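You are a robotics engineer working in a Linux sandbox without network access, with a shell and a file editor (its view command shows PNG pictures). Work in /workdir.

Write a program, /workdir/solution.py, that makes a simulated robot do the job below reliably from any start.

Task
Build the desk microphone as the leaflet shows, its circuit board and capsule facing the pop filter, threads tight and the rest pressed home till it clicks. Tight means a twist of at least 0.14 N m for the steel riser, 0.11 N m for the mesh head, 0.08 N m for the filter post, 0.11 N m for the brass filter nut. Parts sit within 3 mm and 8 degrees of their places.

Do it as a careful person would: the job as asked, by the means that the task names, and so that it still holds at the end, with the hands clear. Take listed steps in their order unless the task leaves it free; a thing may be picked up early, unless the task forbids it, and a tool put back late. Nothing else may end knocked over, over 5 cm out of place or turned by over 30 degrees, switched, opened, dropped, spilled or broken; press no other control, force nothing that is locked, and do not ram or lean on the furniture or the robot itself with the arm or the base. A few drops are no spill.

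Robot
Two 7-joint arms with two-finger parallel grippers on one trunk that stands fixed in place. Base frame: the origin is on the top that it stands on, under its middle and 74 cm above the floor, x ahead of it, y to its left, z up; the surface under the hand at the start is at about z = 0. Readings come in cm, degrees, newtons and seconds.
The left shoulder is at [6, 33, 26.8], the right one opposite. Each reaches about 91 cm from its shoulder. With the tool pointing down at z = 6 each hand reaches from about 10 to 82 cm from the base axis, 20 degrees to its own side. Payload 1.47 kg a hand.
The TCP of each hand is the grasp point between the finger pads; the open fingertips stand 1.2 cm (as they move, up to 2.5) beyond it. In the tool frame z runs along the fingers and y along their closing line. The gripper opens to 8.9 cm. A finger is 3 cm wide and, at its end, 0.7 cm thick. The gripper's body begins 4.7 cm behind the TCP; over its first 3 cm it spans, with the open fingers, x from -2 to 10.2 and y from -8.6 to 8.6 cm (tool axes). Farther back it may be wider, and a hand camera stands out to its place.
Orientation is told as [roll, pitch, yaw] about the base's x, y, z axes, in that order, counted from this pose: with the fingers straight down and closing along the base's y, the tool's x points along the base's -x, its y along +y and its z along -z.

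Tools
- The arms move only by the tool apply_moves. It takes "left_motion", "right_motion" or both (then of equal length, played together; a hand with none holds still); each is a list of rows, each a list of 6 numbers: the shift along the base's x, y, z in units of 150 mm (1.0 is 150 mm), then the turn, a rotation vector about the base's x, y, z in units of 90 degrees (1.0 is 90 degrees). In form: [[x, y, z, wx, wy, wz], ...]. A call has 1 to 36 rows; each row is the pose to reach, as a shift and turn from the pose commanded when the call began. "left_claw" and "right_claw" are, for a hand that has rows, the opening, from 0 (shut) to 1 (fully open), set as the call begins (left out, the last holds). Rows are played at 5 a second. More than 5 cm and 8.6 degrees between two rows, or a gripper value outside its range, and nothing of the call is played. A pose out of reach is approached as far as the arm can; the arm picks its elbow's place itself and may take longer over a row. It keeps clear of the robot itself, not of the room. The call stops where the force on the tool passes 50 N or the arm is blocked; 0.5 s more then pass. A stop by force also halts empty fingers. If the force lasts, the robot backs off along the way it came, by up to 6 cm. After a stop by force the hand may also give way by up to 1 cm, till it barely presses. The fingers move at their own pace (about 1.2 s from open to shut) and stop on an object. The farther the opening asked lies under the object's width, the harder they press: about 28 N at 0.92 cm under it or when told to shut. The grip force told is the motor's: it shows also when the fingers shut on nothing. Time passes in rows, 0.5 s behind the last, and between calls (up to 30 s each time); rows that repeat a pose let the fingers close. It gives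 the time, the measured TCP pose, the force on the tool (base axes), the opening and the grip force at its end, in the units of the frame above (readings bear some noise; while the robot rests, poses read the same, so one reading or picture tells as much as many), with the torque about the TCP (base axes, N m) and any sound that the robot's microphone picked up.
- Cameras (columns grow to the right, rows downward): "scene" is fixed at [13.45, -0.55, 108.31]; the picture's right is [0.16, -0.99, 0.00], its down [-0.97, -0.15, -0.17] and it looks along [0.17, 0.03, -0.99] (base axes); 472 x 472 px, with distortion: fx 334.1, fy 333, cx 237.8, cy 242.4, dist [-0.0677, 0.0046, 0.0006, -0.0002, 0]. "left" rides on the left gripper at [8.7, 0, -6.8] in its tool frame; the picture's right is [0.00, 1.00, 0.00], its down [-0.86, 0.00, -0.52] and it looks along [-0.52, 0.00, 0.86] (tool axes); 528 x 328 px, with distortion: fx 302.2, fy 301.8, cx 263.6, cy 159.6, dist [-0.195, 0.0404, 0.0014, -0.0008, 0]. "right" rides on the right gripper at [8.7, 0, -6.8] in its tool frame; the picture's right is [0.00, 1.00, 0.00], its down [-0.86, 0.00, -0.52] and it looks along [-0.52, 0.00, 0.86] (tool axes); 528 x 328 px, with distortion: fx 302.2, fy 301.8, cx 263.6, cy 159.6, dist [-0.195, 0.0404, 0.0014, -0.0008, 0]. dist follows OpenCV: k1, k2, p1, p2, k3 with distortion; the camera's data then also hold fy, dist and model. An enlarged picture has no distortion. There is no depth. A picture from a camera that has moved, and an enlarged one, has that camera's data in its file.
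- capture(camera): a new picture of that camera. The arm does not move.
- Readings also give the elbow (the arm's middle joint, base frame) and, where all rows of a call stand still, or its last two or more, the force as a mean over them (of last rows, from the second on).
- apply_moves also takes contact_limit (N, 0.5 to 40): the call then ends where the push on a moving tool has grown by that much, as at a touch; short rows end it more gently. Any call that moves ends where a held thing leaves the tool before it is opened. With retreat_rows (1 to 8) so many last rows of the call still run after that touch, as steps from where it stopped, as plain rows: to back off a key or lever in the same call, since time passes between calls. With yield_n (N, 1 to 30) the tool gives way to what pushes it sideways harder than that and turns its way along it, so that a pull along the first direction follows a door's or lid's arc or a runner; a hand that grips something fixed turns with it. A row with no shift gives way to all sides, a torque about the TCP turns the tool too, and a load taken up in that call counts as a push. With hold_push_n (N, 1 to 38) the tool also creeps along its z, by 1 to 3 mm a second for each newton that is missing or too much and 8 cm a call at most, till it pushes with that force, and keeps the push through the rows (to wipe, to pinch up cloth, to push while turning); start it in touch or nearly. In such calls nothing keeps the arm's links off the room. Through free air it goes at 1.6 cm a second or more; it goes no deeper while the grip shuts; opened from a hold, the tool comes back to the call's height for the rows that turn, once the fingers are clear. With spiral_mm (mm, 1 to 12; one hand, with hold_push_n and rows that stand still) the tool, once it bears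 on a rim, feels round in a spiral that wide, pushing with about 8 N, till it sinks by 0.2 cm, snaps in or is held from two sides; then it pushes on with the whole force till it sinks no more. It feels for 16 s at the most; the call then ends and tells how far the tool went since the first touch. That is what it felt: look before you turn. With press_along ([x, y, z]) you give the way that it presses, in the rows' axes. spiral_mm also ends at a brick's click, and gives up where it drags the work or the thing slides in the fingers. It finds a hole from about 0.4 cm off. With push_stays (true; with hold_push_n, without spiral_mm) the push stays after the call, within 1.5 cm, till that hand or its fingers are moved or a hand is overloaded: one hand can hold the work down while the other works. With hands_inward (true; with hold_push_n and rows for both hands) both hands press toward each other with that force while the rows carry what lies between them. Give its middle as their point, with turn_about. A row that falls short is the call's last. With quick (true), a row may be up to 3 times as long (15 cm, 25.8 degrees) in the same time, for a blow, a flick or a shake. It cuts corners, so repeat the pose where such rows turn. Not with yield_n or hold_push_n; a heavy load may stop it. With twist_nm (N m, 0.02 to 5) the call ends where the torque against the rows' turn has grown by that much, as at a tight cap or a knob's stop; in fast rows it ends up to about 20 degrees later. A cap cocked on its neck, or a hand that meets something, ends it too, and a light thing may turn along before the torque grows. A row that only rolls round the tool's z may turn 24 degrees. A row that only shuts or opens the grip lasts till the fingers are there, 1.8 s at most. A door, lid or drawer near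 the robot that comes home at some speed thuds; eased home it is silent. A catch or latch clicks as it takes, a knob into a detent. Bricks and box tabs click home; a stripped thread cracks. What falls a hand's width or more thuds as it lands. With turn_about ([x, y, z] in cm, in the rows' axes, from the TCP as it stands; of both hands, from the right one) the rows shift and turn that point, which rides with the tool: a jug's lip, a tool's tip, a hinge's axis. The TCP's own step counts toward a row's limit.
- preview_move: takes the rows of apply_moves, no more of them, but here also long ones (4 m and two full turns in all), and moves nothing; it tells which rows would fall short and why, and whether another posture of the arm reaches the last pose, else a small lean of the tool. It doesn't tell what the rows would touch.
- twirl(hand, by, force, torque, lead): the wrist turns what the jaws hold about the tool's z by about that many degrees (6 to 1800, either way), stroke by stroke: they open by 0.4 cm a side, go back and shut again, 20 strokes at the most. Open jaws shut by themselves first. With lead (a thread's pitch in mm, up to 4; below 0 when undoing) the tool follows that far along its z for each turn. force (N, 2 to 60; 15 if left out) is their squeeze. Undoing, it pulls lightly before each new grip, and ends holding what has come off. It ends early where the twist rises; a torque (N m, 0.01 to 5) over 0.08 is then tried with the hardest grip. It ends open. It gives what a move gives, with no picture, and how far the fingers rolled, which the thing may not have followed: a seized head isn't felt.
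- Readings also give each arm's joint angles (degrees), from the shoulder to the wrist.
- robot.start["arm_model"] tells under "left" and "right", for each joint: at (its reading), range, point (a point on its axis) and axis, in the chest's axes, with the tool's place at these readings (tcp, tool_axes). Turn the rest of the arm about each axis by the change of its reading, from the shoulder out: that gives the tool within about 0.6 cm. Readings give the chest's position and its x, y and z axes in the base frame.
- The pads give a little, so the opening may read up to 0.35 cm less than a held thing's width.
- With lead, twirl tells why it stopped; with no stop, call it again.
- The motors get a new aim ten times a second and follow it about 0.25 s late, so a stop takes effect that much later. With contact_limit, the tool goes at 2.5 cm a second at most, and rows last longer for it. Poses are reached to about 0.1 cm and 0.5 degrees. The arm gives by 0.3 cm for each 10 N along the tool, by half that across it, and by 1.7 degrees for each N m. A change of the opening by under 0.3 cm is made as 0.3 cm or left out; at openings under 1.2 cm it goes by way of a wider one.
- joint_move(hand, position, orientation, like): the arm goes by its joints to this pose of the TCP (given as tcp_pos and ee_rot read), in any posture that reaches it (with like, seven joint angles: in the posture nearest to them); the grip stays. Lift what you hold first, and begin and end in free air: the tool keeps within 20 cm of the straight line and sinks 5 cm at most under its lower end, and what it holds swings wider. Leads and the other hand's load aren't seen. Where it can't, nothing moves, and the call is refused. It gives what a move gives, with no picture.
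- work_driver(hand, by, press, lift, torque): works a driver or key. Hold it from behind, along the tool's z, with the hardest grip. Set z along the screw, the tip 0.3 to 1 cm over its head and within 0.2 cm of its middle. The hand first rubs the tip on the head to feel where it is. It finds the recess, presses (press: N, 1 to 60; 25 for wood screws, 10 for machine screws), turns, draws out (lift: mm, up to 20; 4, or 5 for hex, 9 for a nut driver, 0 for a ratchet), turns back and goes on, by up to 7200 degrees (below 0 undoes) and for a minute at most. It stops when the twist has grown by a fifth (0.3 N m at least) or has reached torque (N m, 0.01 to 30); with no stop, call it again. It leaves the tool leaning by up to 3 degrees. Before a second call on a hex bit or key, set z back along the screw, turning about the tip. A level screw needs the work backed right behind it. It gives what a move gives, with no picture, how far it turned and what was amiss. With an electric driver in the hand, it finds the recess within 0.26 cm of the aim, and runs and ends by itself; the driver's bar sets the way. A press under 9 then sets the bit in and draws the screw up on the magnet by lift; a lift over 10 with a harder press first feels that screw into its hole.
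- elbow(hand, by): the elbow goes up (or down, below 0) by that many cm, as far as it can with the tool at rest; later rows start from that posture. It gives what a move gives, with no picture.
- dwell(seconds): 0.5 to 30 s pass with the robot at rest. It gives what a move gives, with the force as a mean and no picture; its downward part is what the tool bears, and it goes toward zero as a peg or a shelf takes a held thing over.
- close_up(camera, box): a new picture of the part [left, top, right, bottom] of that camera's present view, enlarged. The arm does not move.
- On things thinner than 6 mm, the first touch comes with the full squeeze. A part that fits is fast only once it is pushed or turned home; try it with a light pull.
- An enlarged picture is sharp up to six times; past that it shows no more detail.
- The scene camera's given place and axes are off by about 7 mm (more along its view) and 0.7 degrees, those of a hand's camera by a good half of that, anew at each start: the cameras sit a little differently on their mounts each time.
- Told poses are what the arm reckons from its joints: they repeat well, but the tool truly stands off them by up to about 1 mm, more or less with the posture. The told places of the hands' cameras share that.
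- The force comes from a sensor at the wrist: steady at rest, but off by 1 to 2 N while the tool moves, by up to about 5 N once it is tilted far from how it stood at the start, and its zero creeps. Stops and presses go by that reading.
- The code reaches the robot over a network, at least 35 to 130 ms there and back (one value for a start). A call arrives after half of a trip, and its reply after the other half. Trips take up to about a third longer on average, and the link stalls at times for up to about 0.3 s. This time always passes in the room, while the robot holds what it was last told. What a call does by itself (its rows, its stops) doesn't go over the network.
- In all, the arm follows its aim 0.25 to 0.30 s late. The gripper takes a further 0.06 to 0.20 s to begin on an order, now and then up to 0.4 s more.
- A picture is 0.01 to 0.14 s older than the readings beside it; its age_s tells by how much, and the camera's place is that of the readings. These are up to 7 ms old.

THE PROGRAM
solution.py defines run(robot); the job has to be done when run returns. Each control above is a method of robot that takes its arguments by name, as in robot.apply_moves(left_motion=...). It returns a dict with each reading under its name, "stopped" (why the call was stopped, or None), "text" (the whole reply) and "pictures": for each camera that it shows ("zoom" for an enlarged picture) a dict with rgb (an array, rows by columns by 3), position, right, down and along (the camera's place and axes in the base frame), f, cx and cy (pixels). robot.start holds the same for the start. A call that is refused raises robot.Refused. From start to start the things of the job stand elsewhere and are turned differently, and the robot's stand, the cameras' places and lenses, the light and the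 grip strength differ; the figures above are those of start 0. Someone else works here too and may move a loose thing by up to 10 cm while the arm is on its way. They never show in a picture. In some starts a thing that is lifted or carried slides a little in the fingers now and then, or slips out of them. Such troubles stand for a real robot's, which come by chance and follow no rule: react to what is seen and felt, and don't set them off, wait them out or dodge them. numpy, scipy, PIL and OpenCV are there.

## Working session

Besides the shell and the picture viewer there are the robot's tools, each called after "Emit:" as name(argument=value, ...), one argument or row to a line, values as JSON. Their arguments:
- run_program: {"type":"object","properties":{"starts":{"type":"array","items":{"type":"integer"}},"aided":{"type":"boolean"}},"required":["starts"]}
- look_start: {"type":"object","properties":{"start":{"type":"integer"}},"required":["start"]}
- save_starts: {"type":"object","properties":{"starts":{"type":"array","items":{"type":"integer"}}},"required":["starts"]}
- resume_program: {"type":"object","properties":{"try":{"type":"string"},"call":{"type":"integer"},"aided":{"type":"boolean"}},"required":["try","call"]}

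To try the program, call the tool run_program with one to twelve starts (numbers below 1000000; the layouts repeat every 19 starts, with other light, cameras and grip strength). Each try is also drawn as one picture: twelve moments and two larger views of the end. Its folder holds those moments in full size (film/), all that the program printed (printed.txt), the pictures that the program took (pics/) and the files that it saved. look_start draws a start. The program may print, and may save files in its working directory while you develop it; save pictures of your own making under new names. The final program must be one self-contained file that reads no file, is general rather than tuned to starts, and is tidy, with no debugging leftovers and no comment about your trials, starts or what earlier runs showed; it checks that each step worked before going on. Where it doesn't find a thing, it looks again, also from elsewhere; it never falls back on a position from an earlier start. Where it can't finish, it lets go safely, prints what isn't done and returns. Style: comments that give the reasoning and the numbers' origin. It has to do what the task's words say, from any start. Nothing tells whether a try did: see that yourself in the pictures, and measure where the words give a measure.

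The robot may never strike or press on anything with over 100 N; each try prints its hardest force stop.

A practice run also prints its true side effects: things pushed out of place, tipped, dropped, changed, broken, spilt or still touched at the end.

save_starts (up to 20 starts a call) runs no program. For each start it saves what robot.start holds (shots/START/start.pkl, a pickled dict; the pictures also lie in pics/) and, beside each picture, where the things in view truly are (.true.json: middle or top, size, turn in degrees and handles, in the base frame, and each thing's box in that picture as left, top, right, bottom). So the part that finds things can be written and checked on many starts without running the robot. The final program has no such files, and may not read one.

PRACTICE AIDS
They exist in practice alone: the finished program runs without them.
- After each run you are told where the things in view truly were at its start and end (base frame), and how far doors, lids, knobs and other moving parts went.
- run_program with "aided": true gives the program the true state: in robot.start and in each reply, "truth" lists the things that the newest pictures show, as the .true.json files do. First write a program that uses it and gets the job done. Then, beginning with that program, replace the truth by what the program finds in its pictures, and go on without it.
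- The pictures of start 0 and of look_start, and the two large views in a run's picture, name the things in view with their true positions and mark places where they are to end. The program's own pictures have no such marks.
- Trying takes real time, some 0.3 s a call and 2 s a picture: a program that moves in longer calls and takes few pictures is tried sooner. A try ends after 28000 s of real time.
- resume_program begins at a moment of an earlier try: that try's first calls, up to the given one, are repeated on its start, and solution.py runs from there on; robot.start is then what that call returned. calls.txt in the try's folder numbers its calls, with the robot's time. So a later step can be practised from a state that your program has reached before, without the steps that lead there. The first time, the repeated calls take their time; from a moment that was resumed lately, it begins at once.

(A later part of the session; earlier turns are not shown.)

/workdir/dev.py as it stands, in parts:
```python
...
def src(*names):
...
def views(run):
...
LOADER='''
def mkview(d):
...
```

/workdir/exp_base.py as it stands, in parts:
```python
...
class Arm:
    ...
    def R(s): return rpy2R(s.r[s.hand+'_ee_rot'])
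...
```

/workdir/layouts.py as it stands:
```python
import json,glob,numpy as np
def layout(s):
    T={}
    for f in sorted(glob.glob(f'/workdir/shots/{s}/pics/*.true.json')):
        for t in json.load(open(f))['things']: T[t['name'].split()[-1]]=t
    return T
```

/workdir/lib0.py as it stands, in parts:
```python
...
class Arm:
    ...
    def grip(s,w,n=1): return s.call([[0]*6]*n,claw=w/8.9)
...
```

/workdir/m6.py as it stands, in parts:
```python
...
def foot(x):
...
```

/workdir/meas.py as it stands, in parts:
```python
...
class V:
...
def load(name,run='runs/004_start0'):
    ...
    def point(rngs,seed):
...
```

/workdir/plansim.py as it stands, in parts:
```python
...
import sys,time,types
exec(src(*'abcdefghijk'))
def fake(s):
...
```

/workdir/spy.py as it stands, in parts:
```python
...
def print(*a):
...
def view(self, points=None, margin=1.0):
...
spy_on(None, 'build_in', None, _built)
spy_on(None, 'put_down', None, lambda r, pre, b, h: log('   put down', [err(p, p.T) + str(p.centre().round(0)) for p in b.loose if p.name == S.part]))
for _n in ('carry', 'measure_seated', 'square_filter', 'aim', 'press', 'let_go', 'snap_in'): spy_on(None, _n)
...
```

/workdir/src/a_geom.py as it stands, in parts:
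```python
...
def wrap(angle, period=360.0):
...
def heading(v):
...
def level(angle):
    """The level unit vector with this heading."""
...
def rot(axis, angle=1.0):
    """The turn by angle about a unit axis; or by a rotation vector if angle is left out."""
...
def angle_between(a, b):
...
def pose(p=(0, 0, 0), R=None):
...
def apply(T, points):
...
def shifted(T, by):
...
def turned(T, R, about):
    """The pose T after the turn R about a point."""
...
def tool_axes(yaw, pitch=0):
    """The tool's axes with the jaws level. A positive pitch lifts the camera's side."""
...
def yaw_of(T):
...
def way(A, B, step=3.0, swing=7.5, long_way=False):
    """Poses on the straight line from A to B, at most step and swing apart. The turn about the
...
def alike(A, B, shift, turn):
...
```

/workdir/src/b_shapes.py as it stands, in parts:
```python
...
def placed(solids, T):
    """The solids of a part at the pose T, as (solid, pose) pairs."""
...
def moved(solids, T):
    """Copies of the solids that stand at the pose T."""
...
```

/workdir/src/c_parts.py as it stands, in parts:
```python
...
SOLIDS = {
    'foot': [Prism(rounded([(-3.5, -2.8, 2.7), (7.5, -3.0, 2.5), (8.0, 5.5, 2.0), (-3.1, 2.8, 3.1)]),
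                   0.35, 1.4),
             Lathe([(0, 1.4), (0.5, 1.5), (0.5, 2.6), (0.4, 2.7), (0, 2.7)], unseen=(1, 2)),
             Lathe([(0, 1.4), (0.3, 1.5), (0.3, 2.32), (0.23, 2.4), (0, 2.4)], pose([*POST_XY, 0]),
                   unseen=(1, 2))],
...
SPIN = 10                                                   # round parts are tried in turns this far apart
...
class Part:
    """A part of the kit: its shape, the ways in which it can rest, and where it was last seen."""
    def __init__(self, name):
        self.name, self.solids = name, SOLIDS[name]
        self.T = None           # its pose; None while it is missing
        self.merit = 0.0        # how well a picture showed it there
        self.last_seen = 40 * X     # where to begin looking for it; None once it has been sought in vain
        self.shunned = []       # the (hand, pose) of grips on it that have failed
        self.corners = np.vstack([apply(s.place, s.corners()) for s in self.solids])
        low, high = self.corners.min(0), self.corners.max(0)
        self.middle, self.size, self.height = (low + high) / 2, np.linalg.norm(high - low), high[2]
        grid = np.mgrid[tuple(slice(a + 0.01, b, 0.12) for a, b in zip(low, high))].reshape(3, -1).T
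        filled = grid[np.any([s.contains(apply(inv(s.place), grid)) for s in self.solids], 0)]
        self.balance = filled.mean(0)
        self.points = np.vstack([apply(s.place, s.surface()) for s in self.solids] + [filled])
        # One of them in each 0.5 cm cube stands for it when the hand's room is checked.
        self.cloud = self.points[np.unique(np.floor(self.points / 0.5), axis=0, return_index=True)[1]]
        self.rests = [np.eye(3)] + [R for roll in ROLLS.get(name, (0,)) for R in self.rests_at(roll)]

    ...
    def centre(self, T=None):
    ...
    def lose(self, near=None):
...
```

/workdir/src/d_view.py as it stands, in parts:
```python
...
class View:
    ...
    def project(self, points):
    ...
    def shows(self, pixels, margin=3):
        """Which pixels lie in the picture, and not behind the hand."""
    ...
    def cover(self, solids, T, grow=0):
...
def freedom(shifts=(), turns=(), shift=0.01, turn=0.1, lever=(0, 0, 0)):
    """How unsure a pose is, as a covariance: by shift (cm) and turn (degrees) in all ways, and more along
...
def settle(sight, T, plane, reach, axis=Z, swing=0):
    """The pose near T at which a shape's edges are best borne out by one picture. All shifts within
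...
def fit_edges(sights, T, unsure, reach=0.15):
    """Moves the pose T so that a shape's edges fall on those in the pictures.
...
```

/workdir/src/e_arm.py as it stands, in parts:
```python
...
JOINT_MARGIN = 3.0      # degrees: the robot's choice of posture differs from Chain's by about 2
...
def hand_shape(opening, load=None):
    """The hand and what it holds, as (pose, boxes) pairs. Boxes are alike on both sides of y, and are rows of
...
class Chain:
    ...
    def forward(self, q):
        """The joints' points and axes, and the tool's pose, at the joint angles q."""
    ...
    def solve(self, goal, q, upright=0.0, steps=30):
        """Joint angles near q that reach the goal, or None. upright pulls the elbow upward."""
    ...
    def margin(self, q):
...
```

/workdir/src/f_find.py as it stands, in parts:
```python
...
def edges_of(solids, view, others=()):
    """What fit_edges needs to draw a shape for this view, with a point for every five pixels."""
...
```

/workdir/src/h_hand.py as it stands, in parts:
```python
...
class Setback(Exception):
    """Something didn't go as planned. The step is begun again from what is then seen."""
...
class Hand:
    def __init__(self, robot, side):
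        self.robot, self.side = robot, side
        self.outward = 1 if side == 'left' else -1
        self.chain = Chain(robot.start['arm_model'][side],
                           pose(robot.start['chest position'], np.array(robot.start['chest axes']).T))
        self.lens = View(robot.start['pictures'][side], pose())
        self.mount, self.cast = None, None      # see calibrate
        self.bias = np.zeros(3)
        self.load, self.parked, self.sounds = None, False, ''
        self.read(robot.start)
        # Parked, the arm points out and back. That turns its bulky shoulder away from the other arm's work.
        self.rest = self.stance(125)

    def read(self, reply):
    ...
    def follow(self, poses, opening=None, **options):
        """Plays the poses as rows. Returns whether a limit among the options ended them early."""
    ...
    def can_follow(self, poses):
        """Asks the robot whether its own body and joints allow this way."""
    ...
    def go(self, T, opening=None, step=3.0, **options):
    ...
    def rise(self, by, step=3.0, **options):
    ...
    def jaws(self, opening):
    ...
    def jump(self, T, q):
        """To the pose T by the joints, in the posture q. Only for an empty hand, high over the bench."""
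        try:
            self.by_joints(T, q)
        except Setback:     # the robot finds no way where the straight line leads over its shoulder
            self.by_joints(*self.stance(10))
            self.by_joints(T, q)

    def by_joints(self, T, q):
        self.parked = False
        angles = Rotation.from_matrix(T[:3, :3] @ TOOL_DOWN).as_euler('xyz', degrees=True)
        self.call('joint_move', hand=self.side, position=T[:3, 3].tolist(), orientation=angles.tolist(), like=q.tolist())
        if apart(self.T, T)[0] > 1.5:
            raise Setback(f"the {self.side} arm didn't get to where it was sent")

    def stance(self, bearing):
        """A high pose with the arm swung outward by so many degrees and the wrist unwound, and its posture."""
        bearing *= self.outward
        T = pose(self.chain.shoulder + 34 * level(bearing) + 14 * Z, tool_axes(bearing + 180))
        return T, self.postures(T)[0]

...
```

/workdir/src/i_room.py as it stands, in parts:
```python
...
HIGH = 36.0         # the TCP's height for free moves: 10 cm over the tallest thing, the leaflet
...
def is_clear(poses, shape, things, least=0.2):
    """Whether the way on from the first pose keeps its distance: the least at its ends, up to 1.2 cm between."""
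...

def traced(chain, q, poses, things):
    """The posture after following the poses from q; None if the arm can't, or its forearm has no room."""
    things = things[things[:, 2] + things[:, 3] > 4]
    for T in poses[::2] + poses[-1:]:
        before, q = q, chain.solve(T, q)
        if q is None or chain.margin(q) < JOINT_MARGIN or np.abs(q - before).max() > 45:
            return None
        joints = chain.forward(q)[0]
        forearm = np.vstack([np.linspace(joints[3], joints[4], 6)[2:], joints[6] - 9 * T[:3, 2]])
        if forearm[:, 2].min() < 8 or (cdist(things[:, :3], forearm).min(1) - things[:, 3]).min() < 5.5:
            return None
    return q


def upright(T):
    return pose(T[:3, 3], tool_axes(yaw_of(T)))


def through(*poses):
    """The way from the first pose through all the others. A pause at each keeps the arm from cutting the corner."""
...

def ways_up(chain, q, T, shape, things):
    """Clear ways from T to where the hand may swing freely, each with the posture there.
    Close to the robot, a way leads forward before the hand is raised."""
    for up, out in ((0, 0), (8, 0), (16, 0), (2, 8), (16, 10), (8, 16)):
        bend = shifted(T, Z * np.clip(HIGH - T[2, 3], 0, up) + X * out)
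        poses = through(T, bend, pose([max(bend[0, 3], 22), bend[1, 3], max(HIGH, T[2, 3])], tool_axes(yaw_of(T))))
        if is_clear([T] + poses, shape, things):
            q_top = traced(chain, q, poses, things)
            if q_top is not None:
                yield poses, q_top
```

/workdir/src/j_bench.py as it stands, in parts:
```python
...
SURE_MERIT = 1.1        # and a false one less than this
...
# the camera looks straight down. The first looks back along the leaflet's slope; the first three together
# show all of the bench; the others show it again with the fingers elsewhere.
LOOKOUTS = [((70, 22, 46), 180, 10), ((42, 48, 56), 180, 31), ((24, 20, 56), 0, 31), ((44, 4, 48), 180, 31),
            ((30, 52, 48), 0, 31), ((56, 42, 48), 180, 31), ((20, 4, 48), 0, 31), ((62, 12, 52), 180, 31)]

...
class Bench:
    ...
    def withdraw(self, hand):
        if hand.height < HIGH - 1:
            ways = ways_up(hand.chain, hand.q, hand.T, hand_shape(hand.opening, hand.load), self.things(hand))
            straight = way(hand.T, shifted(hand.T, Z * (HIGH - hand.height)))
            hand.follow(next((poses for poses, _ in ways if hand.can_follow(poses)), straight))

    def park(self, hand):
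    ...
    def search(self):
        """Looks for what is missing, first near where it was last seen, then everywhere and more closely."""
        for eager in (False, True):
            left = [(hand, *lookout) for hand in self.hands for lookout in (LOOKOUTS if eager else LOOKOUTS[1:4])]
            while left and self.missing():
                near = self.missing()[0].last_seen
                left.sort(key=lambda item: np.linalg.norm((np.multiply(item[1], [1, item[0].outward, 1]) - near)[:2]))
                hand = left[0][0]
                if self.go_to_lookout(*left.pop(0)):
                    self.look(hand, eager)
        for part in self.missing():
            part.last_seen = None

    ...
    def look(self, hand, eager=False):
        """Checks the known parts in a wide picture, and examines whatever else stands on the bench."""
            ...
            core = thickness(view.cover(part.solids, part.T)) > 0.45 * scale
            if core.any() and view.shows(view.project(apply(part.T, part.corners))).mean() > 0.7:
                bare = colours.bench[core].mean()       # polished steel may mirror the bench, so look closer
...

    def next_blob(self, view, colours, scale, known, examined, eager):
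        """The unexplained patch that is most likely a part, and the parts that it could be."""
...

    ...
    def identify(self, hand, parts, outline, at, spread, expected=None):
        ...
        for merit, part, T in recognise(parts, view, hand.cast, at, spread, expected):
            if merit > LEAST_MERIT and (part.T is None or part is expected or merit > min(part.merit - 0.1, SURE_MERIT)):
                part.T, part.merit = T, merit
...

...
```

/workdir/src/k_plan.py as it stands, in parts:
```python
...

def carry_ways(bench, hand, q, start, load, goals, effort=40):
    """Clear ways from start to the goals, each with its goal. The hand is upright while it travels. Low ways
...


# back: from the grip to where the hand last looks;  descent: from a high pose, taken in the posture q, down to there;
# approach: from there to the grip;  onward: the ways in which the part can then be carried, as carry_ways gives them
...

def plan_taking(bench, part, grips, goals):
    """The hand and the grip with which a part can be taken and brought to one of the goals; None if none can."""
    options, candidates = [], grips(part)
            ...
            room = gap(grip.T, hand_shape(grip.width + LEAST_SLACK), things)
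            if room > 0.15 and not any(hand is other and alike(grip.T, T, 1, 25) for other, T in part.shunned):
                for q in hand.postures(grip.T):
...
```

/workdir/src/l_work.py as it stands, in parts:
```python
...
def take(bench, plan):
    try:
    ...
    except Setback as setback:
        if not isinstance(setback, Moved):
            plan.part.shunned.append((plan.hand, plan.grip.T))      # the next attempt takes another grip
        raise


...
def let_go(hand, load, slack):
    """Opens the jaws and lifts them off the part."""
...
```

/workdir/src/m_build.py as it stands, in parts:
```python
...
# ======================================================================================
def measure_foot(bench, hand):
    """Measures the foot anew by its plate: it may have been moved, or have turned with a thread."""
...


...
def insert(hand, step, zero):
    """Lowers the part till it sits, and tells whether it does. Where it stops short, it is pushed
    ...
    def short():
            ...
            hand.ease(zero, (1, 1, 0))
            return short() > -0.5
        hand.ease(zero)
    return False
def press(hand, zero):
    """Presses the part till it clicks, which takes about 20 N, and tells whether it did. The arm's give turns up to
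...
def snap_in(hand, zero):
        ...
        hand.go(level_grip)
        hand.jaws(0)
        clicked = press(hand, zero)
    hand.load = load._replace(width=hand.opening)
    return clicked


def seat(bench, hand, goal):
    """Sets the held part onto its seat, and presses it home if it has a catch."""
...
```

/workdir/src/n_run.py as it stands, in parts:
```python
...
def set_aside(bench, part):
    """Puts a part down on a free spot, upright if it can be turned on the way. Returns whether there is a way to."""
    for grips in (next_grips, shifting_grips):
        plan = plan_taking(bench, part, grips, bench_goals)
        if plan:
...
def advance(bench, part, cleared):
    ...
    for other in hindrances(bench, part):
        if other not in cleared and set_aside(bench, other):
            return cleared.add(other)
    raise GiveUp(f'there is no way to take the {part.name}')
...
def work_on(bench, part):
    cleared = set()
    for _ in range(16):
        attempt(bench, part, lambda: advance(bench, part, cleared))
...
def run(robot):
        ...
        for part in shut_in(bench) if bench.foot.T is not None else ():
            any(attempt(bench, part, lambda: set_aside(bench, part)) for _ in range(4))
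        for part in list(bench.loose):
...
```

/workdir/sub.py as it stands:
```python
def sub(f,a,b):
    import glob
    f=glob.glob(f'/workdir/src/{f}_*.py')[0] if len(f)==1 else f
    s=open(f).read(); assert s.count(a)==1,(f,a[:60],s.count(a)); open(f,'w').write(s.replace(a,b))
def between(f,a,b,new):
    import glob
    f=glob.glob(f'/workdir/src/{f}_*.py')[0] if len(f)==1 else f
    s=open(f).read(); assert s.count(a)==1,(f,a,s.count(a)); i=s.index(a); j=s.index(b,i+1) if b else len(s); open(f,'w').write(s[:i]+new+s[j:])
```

View /tmp/m.png

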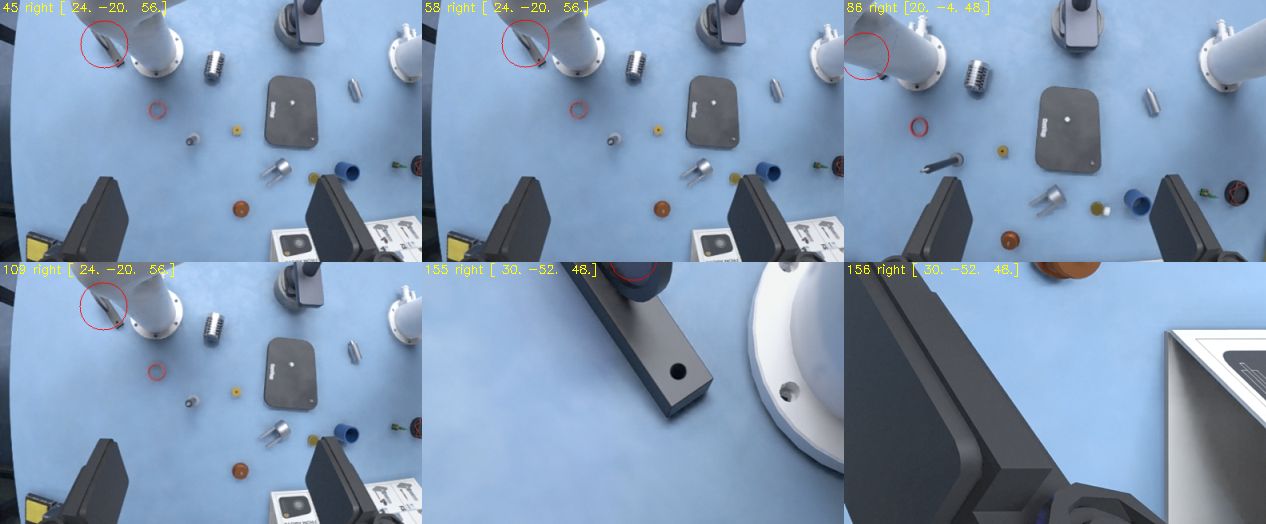

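```bash
cd /workdir; cp -r src /tmp/src_037; python3 - <<'E'
from sub import *
# foot rests on its pads
sub('c',"        self.corners = np.vstack([apply(s.place, s.corners()) for s in self.solids])\n",
        "        self.corners = np.vstack([apply(s.place, s.corners()) for s in self.solids] + [np.zeros(3)])    # the foot has pads\n")
sub('c',"        self.shunned = []       # the (hand, pose) of grips on it that have failed\n",
        "        self.shunned = []       # the (hand, pose) of grips on it that have failed\n        self.upsets = 0         # how often taking it was given up since something had moved\n")
# parking
sub('h',"""        # Parked, the arm points out and back. That turns its bulky shoulder away from the other arm's work.
        self.rest = self.stance(125)""","""        # Parked, the arm stretches out and back. That turns its shoulder and elbow away from the other arm's work.
        self.rest = self.stance(125, 50)""")
between('h',"        try:\n            self.by_joints(T, q)","    def by_joints","""        for bearing in (55, 10):        # the robot finds no way where the straight line leads over its shoulder
            with suppress(Setback):
                return self.by_joints(T, q)
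            self.by_joints(*self.stance(bearing))
        return self.by_joints(T, q)

""")
sub('h',"def stance(self, bearing):","def stance(self, bearing, reach=36):")
sub('h',"self.chain.shoulder + 34 * level(bearing)","self.chain.shoulder + reach * level(bearing)")
# the upper arm
between('i',"def traced(","def upright(",'''def traced(chain, q, poses, things):
    """The posture after following the poses from q; None if the arm can't, or has no room."""
    things = things[things[:, 2] + things[:, 3] > 4]
    girths = np.r_[7.5, 7.5, np.full(6, 5.5)]       # the upper arm's and the forearm's radius, with 1 cm to spare
    for T in poses[::2] + poses[-1:]:
        before, q = q, chain.solve(T, q)
        if q is None or chain.margin(q) < JOINT_MARGIN or np.abs(q - before).max() > 45:
            return None
        joints = chain.forward(q)[0]
        arm = np.vstack([np.linspace(joints[1], joints[3], 4)[2:], np.linspace(joints[3], joints[4], 6)[1:], joints[6] - 9 * T[:3, 2]])
        if arm[:, 2].min() < 8 or (cdist(things[:, :3], arm) - girths - things[:, 3:]).min() < 0:
            return None
    return q


''')
between('i',"def ways_up(","        if is_clear([T] + poses",'''def ways_up(chain, q, T, shape, things):
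    """Clear ways from T to where the hand may swing freely, each with the posture there. Close to the robot,
    a way leads forward before the hand is raised; far from the shoulder, it leads toward that."""
    inward = (chain.shoulder - T[:3, 3]) * [0, 1, 0]
    for (up, out), share in product(((0, 0), (8, 0), (16, 0), (2, 8), (16, 10), (8, 16)), (0, 0.35)[:1 + (abs(inward[1]) > 35)]):
        bend = shifted(T, Z * np.clip(HIGH - T[2, 3], 0, up) + X * out)
        top = np.maximum(bend[:3, 3] + share * inward, [22, -np.inf, HIGH])
        poses = through(T, bend, pose(top, tool_axes(yaw_of(T))))
''')
sub('j',"""            straight = way(hand.T, shifted(hand.T, Z * (HIGH - hand.height)))
            hand.follow(next((poses for poses, _ in ways if hand.can_follow(poses)), straight))
""","""            poses = next((poses for poses, _ in ways if hand.can_follow(poses)), None)
            if poses:
                return hand.follow(poses)
            try:
                hand.rise(HIGH - hand.height)
            except Setback:     # the robot's own body is in the way, so draw the hand in first
                hand.go(shifted(hand.T, 0.3 * (hand.stance(0)[0] - hand.T)[:3, 3]), contact_limit=5)
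                raise
        return None
""")
# looking
sub('j',"""# show all of the bench; the others show it again with the fingers elsewhere.
LOOKOUTS = [((70, 22, 46), 180, 10), ((42, 48, 56), 180, 31), ((24, 20, 56), 0, 31), ((44, 4, 48), 180, 31),
            ((30, 52, 48), 0, 31),""","""# show all of the bench ahead; the others show it again with the fingers elsewhere, and behind the arm's column.
LOOKOUTS = [((70, 22, 46), 180, 10), ((42, 48, 56), 180, 31), ((24, 20, 56), 0, 31), ((44, 4, 48), 180, 31),
            ((16, 60, 50), 0, 31), ((32, 46, 48), 0, 31),""")
sub('j',"LOOKOUTS[1:4]","LOOKOUTS[1:5]")
sub('j',"""            if core.any() and view.shows(view.project(apply(part.T, part.corners))).mean() > 0.7:""",
"""            if core.any() and view.shows(view.project(apply(part.T, part.corners))).mean() > 0.7 \\
                    and not self.behind_column(view.eye, part.centre()):""")
sub('j',"    def next_blob(",'''    def behind_column(self, eye, point):
        """Whether an arm's column hides the point. It mirrors the bench, and so would pass for that."""
        line = np.linspace(eye, point, 30)
        columns = [hand.chain.shoulder[:2] for hand in self.hands]
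        return cdist(line[line[:, 2] < 36, :2], columns).min() < 7

    def next_blob(''')
sub('j',"merit > min(part.merit - 0.1, SURE_MERIT))","merit > np.clip(part.merit - 0.1, 0.85, SURE_MERIT))")
sub('l',"""        if not isinstance(setback, Moved):
""","""        plan.part.upsets += isinstance(setback, Moved)
        if not isinstance(setback, Moved) or plan.part.upsets % 3 == 0:
""")
# shunning in two passes
sub('k','def plan_taking(bench, part, grips, goals):\n    """The hand and the grip with which a part can be taken and brought to one of the goals; None if none can."""',
 'def plan_taking(bench, part, grips, goals, wary=25):\n    """The hand and the grip with which a part can be taken and brought to one of the goals; None if none can.\n    Grips within so many degrees as wary of one that has failed are left out."""')
sub('k',"alike(grip.T, T, 1, 25)","alike(grip.T, T, 1, wary)")
sub('n',"""    for grips in (next_grips, shifting_grips):
        plan = plan_taking(bench, part, grips, bench_goals)""","""    for wary, grips in product((25, 5)[:1 + bool(part.shunned)], (next_grips, shifting_grips)):
        plan = plan_taking(bench, part, grips, bench_goals, wary)""")
sub('n',"""        if other not in cleared and set_aside(bench, other):
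            return cleared.add(other)""","""        if cleared.count(other) < (3 if other is part else 1) and set_aside(bench, other):
            return cleared.append(other)""")
sub('n',"    cleared = set()\n    for _ in range(16):","    cleared = []\n    for _ in range(20):")
sub('n',"for _ in range(4))","for _ in range(6))")
# low carry
between('k',"def carry_ways(","# back: from the grip",'''def routes(bench, start, end, out, long_way):
    """Ways from start to end, bent forward by out where they are near the robot. The hand is upright while it
    travels. Those come first that stay low till they are beside the foot, since a fall from there does no harm."""
    lifts = (4, 8, 13, 19, 26, 33)[int(max(angle_between(T[:3, 2], -Z) for T in (start, end)) > 10):]
    climbs = [(lift, True) for lift in lifts if lift < 14 and start[2, 3] + lift < end[2, 3] - 4]
    for lift, stay_low in climbs + [(lift, False) for lift in lifts]:
        A = shifted(start, Z * lift + X * out * (start[0, 3] < 32))
        B = shifted(end, Z * max(2, A[2, 3] - end[2, 3]) + X * out * (end[0, 3] < 32))
        corners = [upright(B), B, shifted(end, 2 * Z), end]
        if stay_low:
            line = np.linspace(B[:3, 3], A[:3, 3], 40)
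            beside = next((p for p in line if np.linalg.norm((p - bench.foot.centre())[:2]) > 15), line[-1])
            corners[:0] = [pose([*beside[:2], T[2, 3]], corners[0][:3, :3]) for T in (A, B)]
        yield through(shifted(start, 2 * Z), A, upright(A)) + way(upright(A), corners[0], long_way=long_way) + through(*corners)


def carry_ways(bench, hand, q, start, load, goals, effort=40):
    """Clear ways from start to the goals, each with its goal."""
    things = bench.things(hand, [load.part])
    shape, shoulder = hand_shape(load.width, load), hand.chain.shoulder
    lifted = shifted(start, 2 * Z)
    for goal in goals:
        end = goal[0]
        yaw = wrap(yaw_of(end) - yaw_of(start))
        swing = wrap(heading(end[:3, 3] - shoulder) - heading(start[:3, 3] - shoulder))
        for long_way in (False, True):
            wrist = q[6] + hand.outward * (yaw - 360 * np.sign(yaw) * long_way - swing - np.array([0, SPIN * (len(goal) - 2)]))
            if np.abs(wrist).max() > 180:
                continue
            for out in (0, 10):
                clear = (poses for poses in routes(bench, start, end, out, long_way) if is_clear([lifted] + poses, shape, things))
                for poses in islice(clear, 2):
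                    if traced(hand.chain, q, poses + goal[1:], things) is not None:
                        yield way(start, lifted, 1.0) + poses, goal
                        break
            effort -= 1
        if effort <= 0:
            return


''')
# insert / snap guards
sub('m',"""            return short() > -0.5
""","""            return short() > -0.5 and np.linalg.norm((hand.T - over)[:2, 3]) < 0.6      # else it is beside its seat
""")
sub('m',"""        hand.jaws(0)
        clicked = press(hand, zero)
""","""        hand.jaws(0)
        if abs(hand.opening - load.width) > 0.4:
            load.part.lose(hand.T[:3, 3])
            let_go(hand, load, 1.6)
            raise Setback(f'the {load.part.name} has sprung off its seat')
        clicked = press(hand, zero)
""")
E
head -30 src/a_geom.py; grep -n "def way" -A14 src/a_geom.py; sed -i "s/str(p.centre().round(0))/str(p.T is not None and p.centre().round(0))/" spy.py
```

```text
import copy
from collections import namedtuple
from contextlib import suppress

import cv2
import numpy as np
from scipy.ndimage import binary_dilation, binary_erosion
from scipy.spatial.distance import cdist
from scipy.spatial.transform import Rotation

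# ======================================================================================
# Geometry. Lengths are in cm and angles in degrees; a pose is a 4 x 4 matrix.
# ======================================================================================
X, Y, Z = np.eye(3)
TOOL_DOWN = np.diag([-1.0, 1.0, -1.0])      # the tool's axes at [roll, pitch, yaw] = 0


def unit(v):
    v = np.asarray(v, float)
    return v / (np.linalg.norm(v, axis=-1, keepdims=True) + 1e-12)


def wrap(angle, period=360.0):
    return (angle + period / 2) % period - period / 2


def heading(v):
    return np.degrees(np.arctan2(v[1], v[0]))


87:def way(A, B, step=3.0, swing=7.5, long_way=False):
88-    """Poses on the straight line from A to B, at most step and swing apart. The turn about the
89-    vertical is kept apart from the rest, so that level jaws stay level; it may go the long way round."""
90-    yaw = wrap(yaw_of(B) - yaw_of(A))
91-    yaw -= 360 * np.sign(yaw) * long_way
92-    rest, shift = rotvec((rot(Z, yaw) @ A[:3, :3]).T @ B[:3, :3]), B[:3, 3] - A[:3, 3]
93-    count = int(np.ceil(max(np.linalg.norm(shift) / step, (abs(yaw) + np.linalg.norm(rest)) / swing) - 1e-3))
94-    return [pose(A[:3, 3] + shift * s, rot(Z, yaw * s) @ A[:3, :3] @ rot(rest * s))
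95-            for s in np.arange(1, count + 1) / max(count, 1)]
96-
97-
98-def apart(A, B):
99-    """The shift and the turn between two poses."""
100-    return np.linalg.norm(A[:3, 3] - B[:3, 3]), np.linalg.norm(rotvec(A[:3, :3] @ B[:3, :3].T))
101-
```

```bash
cd /workdir; sed -i 's/^from contextlib import suppress/from contextlib import suppress\nfrom itertools import islice, product/' src/a_geom.py; cat > /tmp/t.py <<'E'
from dev import *
import time,sys
exec(src(*'abcdefghijk')); exec(LOADER)
rng=np.random.default_rng(0); res={k:[] for k in ('plate','all')}; tm=dict.fromkeys(res,0)
PARTS={n:Part(n) for n in SOLIDS}
for s in (13,16,17,18,3,4):
  for d in views(f'037_start{s}'):
    if not d['tag'].endswith('measure_foot') or 'foot' not in d['truth']: continue
    v=mkview(d)
    if d['load']: v.blocked|=v.cover(SOLIDS[d['load'][0]],d['T']@d['load'][1],5)
    t=d['truth']['foot']; R=rot(Z,t['yaw']); true=pose(np.multiply(t['centre'],[1,1,0])-R@[1.9,1,0],R)
    stack=[x for n,S in d['seats'].items() if n!='filter' for x in moved(SOLIDS[n],S)]; rest=[x for n,S in d['seats'].items() if n=='filter' for x in moved(SOLIDS[n],S)]
    T0=shifted(turned(true,rot(Z,rng.normal()*2),true[:3,3]),np.r_[rng.normal(size=2)*.35,0])
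    for k in res:
        t0=time.time(); F=SOLIDS['foot']+stack
        sight=edges_of(F[:1],v,placed(F[1:]+rest,T0)) if k=='plate' else edges_of(F,v,placed(rest,T0))
        T=settle(sight,T0,(X,Y),1.5,Z,6); T,sup=fit_edges([sight],T,freedom([.5*X,.5*Y],[3*Z])); tm[k]+=time.time()-t0
        e=(T-true)[:3,3]@d['T'][:3,:3]; res[k].append([*e[:2],wrap(heading(T[:3,0])-t['yaw']),sup,s,d['n']])
for k,r in res.items():
    r=np.array(r); print(k,len(r),'mean',r.mean(0)[:4],'sd',r.std(0)[:4],'minsup',np.sort(r[:,3])[:3],'%.1fs'%(tm[k]/len(r))); print(r[np.hypot(r[:,0],r[:,1])>.35])
E
OMP_NUM_THREADS=1 timeout 550 python3 -c "import sys; sys.path.insert(0,'.'); exec(open('/tmp/t.py').read())"
```

```text
plate 94 mean [0.035 0.005 0.047 0.697] sd [0.127 0.101 0.351 0.11 ] minsup [0.478 0.481 0.483] 0.1s
[]
all 94 mean [0.028 0.004 0.01  0.562] sd [0.109 0.089 0.441 0.101] minsup [0.282 0.333 0.368] 0.1s
[[ -0.376  -0.092  -0.38    0.282  16.    599.   ]]
```

```bash
cd /workdir; cat stats.py held.py; python3 stats.py 037
```

```text
import re,sys,glob,collections,numpy as np
D=collections.defaultdict(list)
for f in sorted(sum([glob.glob(f'runs/{r}_*/log.txt') for r in sys.argv[1:]],[])):
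    part=None
    for l in open(f):
        m=re.search(r'TAKE (\w+)',l)
        if m: part=m[1]
        m=re.search(r'inserted (\w+) in (\d+) calls; z (\S+)',l)
        if m: D[part,'ins'].append(f"{m[3]}/{m[2]}"+('' if m[1]=='True' else '!'))
        for k in ('foot','held','target'):
            m=re.search(rf'   {k} (\d\.\d+)',l)
            if m: D[part,k].append(float(m[1]))
for p in 'riser mount frame board sleeve deck capsule ring head post filter nut'.split():
    print(p,' '.join(D[p,'ins']),'|',' '.join(f"{k} {min(D[p,k]):.2f}-{np.median(D[p,k]):.2f}" for k in ('foot','held','target') if D[p,k]))
import re,sys,glob,numpy as np
n=0
for f in sorted(sum([glob.glob(f'runs/{r}_*/log.txt') for r in sys.argv[1:]],[])):
    part=None
    for l in open(f):
        m=re.search(r'TAKE (\w+)',l)
        if m: part=m[1]
        if '   held ' in l and 'truth' not in l:
            a,b=[np.array(x.split(),float) for x in re.findall(r'\[([-\d. ]+)\]',l)[-2:]]; n+=1
            if abs(a).max()>0.27 or abs(b).max()>0.27 or abs(a-b)[2]>0.13: print(f[5:-8],part,l.strip()[:140])
print(n)
riser -0.13/3 -0.12/3 -0.14/3 -0.12/3 -0.12/3 -0.13/4 -0.13/4 -0.10/3 -0.14/3 -0.17/4 -0.11/3 | foot 0.33-0.55 held 0.49-0.56 target 0.48-0.56
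mount 0.02/4 0.04/4 -0.05/8 -0.04/3 -0.04/3 -0.01/3 0.05/4 -0.02/4 -0.04/3 -0.08/3 -0.02/4 0.05/3 | foot 0.56-0.70 held 0.53-0.62 target 0.23-0.55
frame -0.01/4 0.03/3 0.03/4 0.03/3 -0.01/3 0.04/3 -0.01/4 0.00/3 -0.03/4 -0.00/3 0.05/4 | foot 0.60-0.73 held 0.50-0.57 target 0.35-0.42
board -0.00/3 -0.02/4 -0.01/3 -0.06/3 -0.01/3 0.02/3 0.16/3 -0.03/3 0.04/6 -0.06/3 -0.02/3 | foot 0.60-0.74 held 0.41-0.45 target 0.45-0.48
sleeve -0.04/3 0.01/3 -0.03/3 -0.05/3 -0.03/3 -0.08/3 -0.08/3 -0.14/3 -0.03/3 -0.06/4 | foot 0.66-0.77 held 0.62-0.69 target 0.28-0.39
deck -0.01/3 -0.03/3 -0.06/3 -0.02/3 -0.08/3 -0.01/3 -0.07/3 -0.05/3 -0.03/3 | foot 0.63-0.71 held 0.54-0.60 target 0.37-0.41
capsule 0.02/3 -0.01/3 0.06/4 0.07/4 -0.05/3 0.03/3 -0.07/3 0.02/4 -0.01/3 | foot 0.64-0.72 held 0.29-0.37 target 0.44-0.47
ring -0.01/3 0.02/7 0.03/4 -0.01/6 0.11/3 -0.07/4 -0.06/4 -0.04/4 | foot 0.65-0.70 held 0.65-0.69 target 0.46-0.51
head 0.03/3 -0.05/3 -0.02/3 0.00/3 -0.03/3 -0.02/3 -0.07/3 -0.04/3 | foot 0.55-0.66 held 0.44-0.46 target 0.45-0.52
post -0.05/3 -0.05/3 -0.04/3 0.00/3 -0.02/3 -0.02/3 -0.01/3 -0.02/3 | foot 0.72-0.75 held 0.45-0.49 target 0.42-0.55
filter 0.11/3 0.04/3 0.02/3 0.04/3 0.19/3 0.06/3 0.09/3 2.70/21! 2.57/21! 0.12/6 | foot 0.51-0.68 held 0.36-0.58 target 0.18-0.30
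nut 0.02/3 -0.06/4 -0.03/3 0.02/3 -0.02/3 -0.05/4 -0.03/3 -0.03/3 | foot 0.42-0.57 held 0.47-0.49 target 0.27-0.40
```

```bash
cd /workdir && ./mk2.sh spy.py && python3 -c "import solution" && wc -l src/*.py && cat plansim.py | head -60 && cat mk2.sh rep.sh
```

```text
   112 src/a_geom.py
   148 src/b_shapes.py
   107 src/c_parts.py
   188 src/d_view.py
    76 src/e_arm.py
   133 src/f_find.py
    47 src/g_lens.py
   222 src/h_hand.py
   118 src/i_room.py
   213 src/j_bench.py
   252 src/k_plan.py
    90 src/l_work.py
   331 src/m_build.py
    95 src/n_run.py
  2132 total
# offline planner test on true layouts (no vision, no physics)
from dev import *
from layouts import layout
import sys,time,types
exec(src(*'abcdefghijk'))
def fake(s):
    st=pickle.load(open(f'shots/{s}/start.pkl','rb')); r=types.SimpleNamespace(start=st); b=Bench(r); L=layout(s)
    if s==1: L['nut']=dict(centre=[19,-13,.7],yaw=0,tilt=0)
    for P in [b.foot]+b.loose:
        t=L.get(P.name)
        if t is None: t=dict(centre=[45,-40,1],yaw=0,tilt=90*(P.name=='riser'))
        c=np.array([*t['centre'][:2],0.])
        if P.name=='foot': R=rot(Z,t['yaw']); P.T=pose(c-R@[1.9,1,0],R)
        else: P.T=P.resting(rot(Z,t['yaw']*(P.name in ROLLS or t['tilt']>0))@min(P.rests,key=lambda R:abs(angle_between(R[:,2],Z)-t['tilt'])),c)
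    C=b.clutter; cells=C.cells; f=cells[...,0]>76
    for n in ('leaflet','station'):
        if n in L:
            t=L[n]; l=(cells-[*t['centre'][:2],0])@rot(Z,t['yaw']); m=(abs(l[...,0])<t['size'][0]/2)&(abs(l[...,1])<t['size'][1]/2)&(l[...,2]<t['size'][2])
            if n=='leaflet': m&=l[...,2]<(l[...,1]+t['size'][1]/2)*26.5/13+1
            f|=m
    C.filled=f; C.balls=balls(cells[f&~binary_erosion(f,border_value=1)],0.8*CELL)
    return b
if __name__=='__main__':
  for s in map(int,sys.argv[1:]):
    b=fake(s); out=[]; t00=time.time()
    for part in list(b.loose):
        for it in range(4):
            t0=time.time(); up=part.tilt()<5; kind='B' if up else 'T'
            plan=plan_taking(b,part,next_grips,seat_goals if up else bench_goals)
            if plan is None: kind='S'; plan=plan_taking(b,part,shifting_grips,bench_goals)
            if plan is None: out.append(f'{part.name}:FAIL({time.time()-t0:.0f}s)'); break
            h=plan.hand; load=Load(part,inv(plan.grip.T)@part.T,plan.grip.width,plan.grip.R)
            q=traced(h.chain,plan.q,plan.descent+way(plan.descent[-1],plan.grip.T),np.array([[0,0,99,0.]]))
            if q is None: out.append('NOTRACE'); q=h.postures(plan.grip.T)[0]
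            w=next(carry_ways(b,h,q,plan.grip.T,load,(seat_goals if kind=='B' else bench_goals)(b,h,load),40),None)
            if w is None: out.append(f'{part.name}:NOCARRY'); break
            dt=time.time()-t0
            out.append(f"{part.name[:3]}:{kind}{h.side[0]}"+(f"[{(len(w[1])-2)*SPIN}]" if len(w[1])>2 else '')+(f'({dt:.0f}s)' if dt>3 else ''))
            if kind=='B': break
            part.T=w[1][-1]@load.G
            if part.tilt()<5 and part.name not in ROLLS: part.T=pose(part.T[:3,3])
        b.built_in(part)
    print(s,' '.join(out),f'{time.time()-t00:.0f}s',flush=True)
#!/bin/sh
# ./mk2.sh [extra files] -> solution.py = src pieces + extras
cd /workdir; cat src/[a-z]_*.py "$@" > solution.py
#!/bin/sh
# rep.sh RUN : the program's prints (but seated/turned), events, per start
for d in runs/$1_start*; do echo "== $d"; grep -E '##|CRASH|HEARD|STOP|MOVES|NO CLICK|shut in \[.+\]|END' $d/log.txt | grep -vE '## (seated|[a-z]+ turned)' | cut -c1-170; done
```

```bash
cd /workdir; ls; ls tries 2>/dev/null | tail -5
```

```text
cams0.pkl
clut.py
dev.py
dims.pkl
exp_base.py
exp_common.py
exp_common2.py
explore1.py
explore2.py
f1.py
f2.py
held.py
lastlog.sh
layouts.py
lib0.py
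m1.py
m2.py
m3.py
m4.py
m5.py
m6.py
m7.py
meas.py
mk.sh
mk2.sh
mont.py
nd.py
nutexp.py
pics
plansim.py
r.py
r1.py
rep.sh
runs
s1.py
shots
solution.py
spy.py
src
start0
state.py
stats.py
sub.py
thr.py
x1.py
```

```bash
cd /workdir && (OMP_NUM_THREADS=1 timeout 400 python3 plansim.py 9 12 > /tmp/ps1.txt 2>&1 & OMP_NUM_THREADS=1 timeout 400 python3 plansim.py 18 15 > /tmp/ps2.txt 2>&1; wait); cat /tmp/ps1.txt /tmp/ps2.txt
```

```text
9 ris:Tr ris:Bl[150] mou:Br fra:Sl fra:Tl fra:Br boa:Bl sle:Bl dec:Sl dec:Bl cap:Tr cap:Bl rin:Bl hea:Tr hea:Bl[150] pos:Br[150] fil:Bl nut:Bl[60] 7s
12 ris:Tr ris:Br[150] mou:Br fra:Tl fra:Bl boa:Br sle:Bl dec:Bl cap:Sr cap:Tl cap:Bl rin:Br hea:Sr hea:Tr hea:Br[150] pos:Br[150] fil:Br nut:Br[60] 7s
18 ris:Tr(4s) ris:Br[150] mou:Bl fra:Tl fra:Bl boa:Bl sle:Bl dec:Br cap:Tl cap:Bl rin:Bl hea:Sl(3s) hea:Tl hea:Bl[150] pos:Bl[150] fil:Br nut:Bl[60] 14s
15 ris:Tl ris:Br[150] mou:Br fra:Tl fra:Bl boa:Bl sle:Bl dec:Bl cap:Tr cap:Br rin:Br hea:Tl hea:Br[150] pos:Br[150] fil:Bl nut:Bl[60] 7s
```

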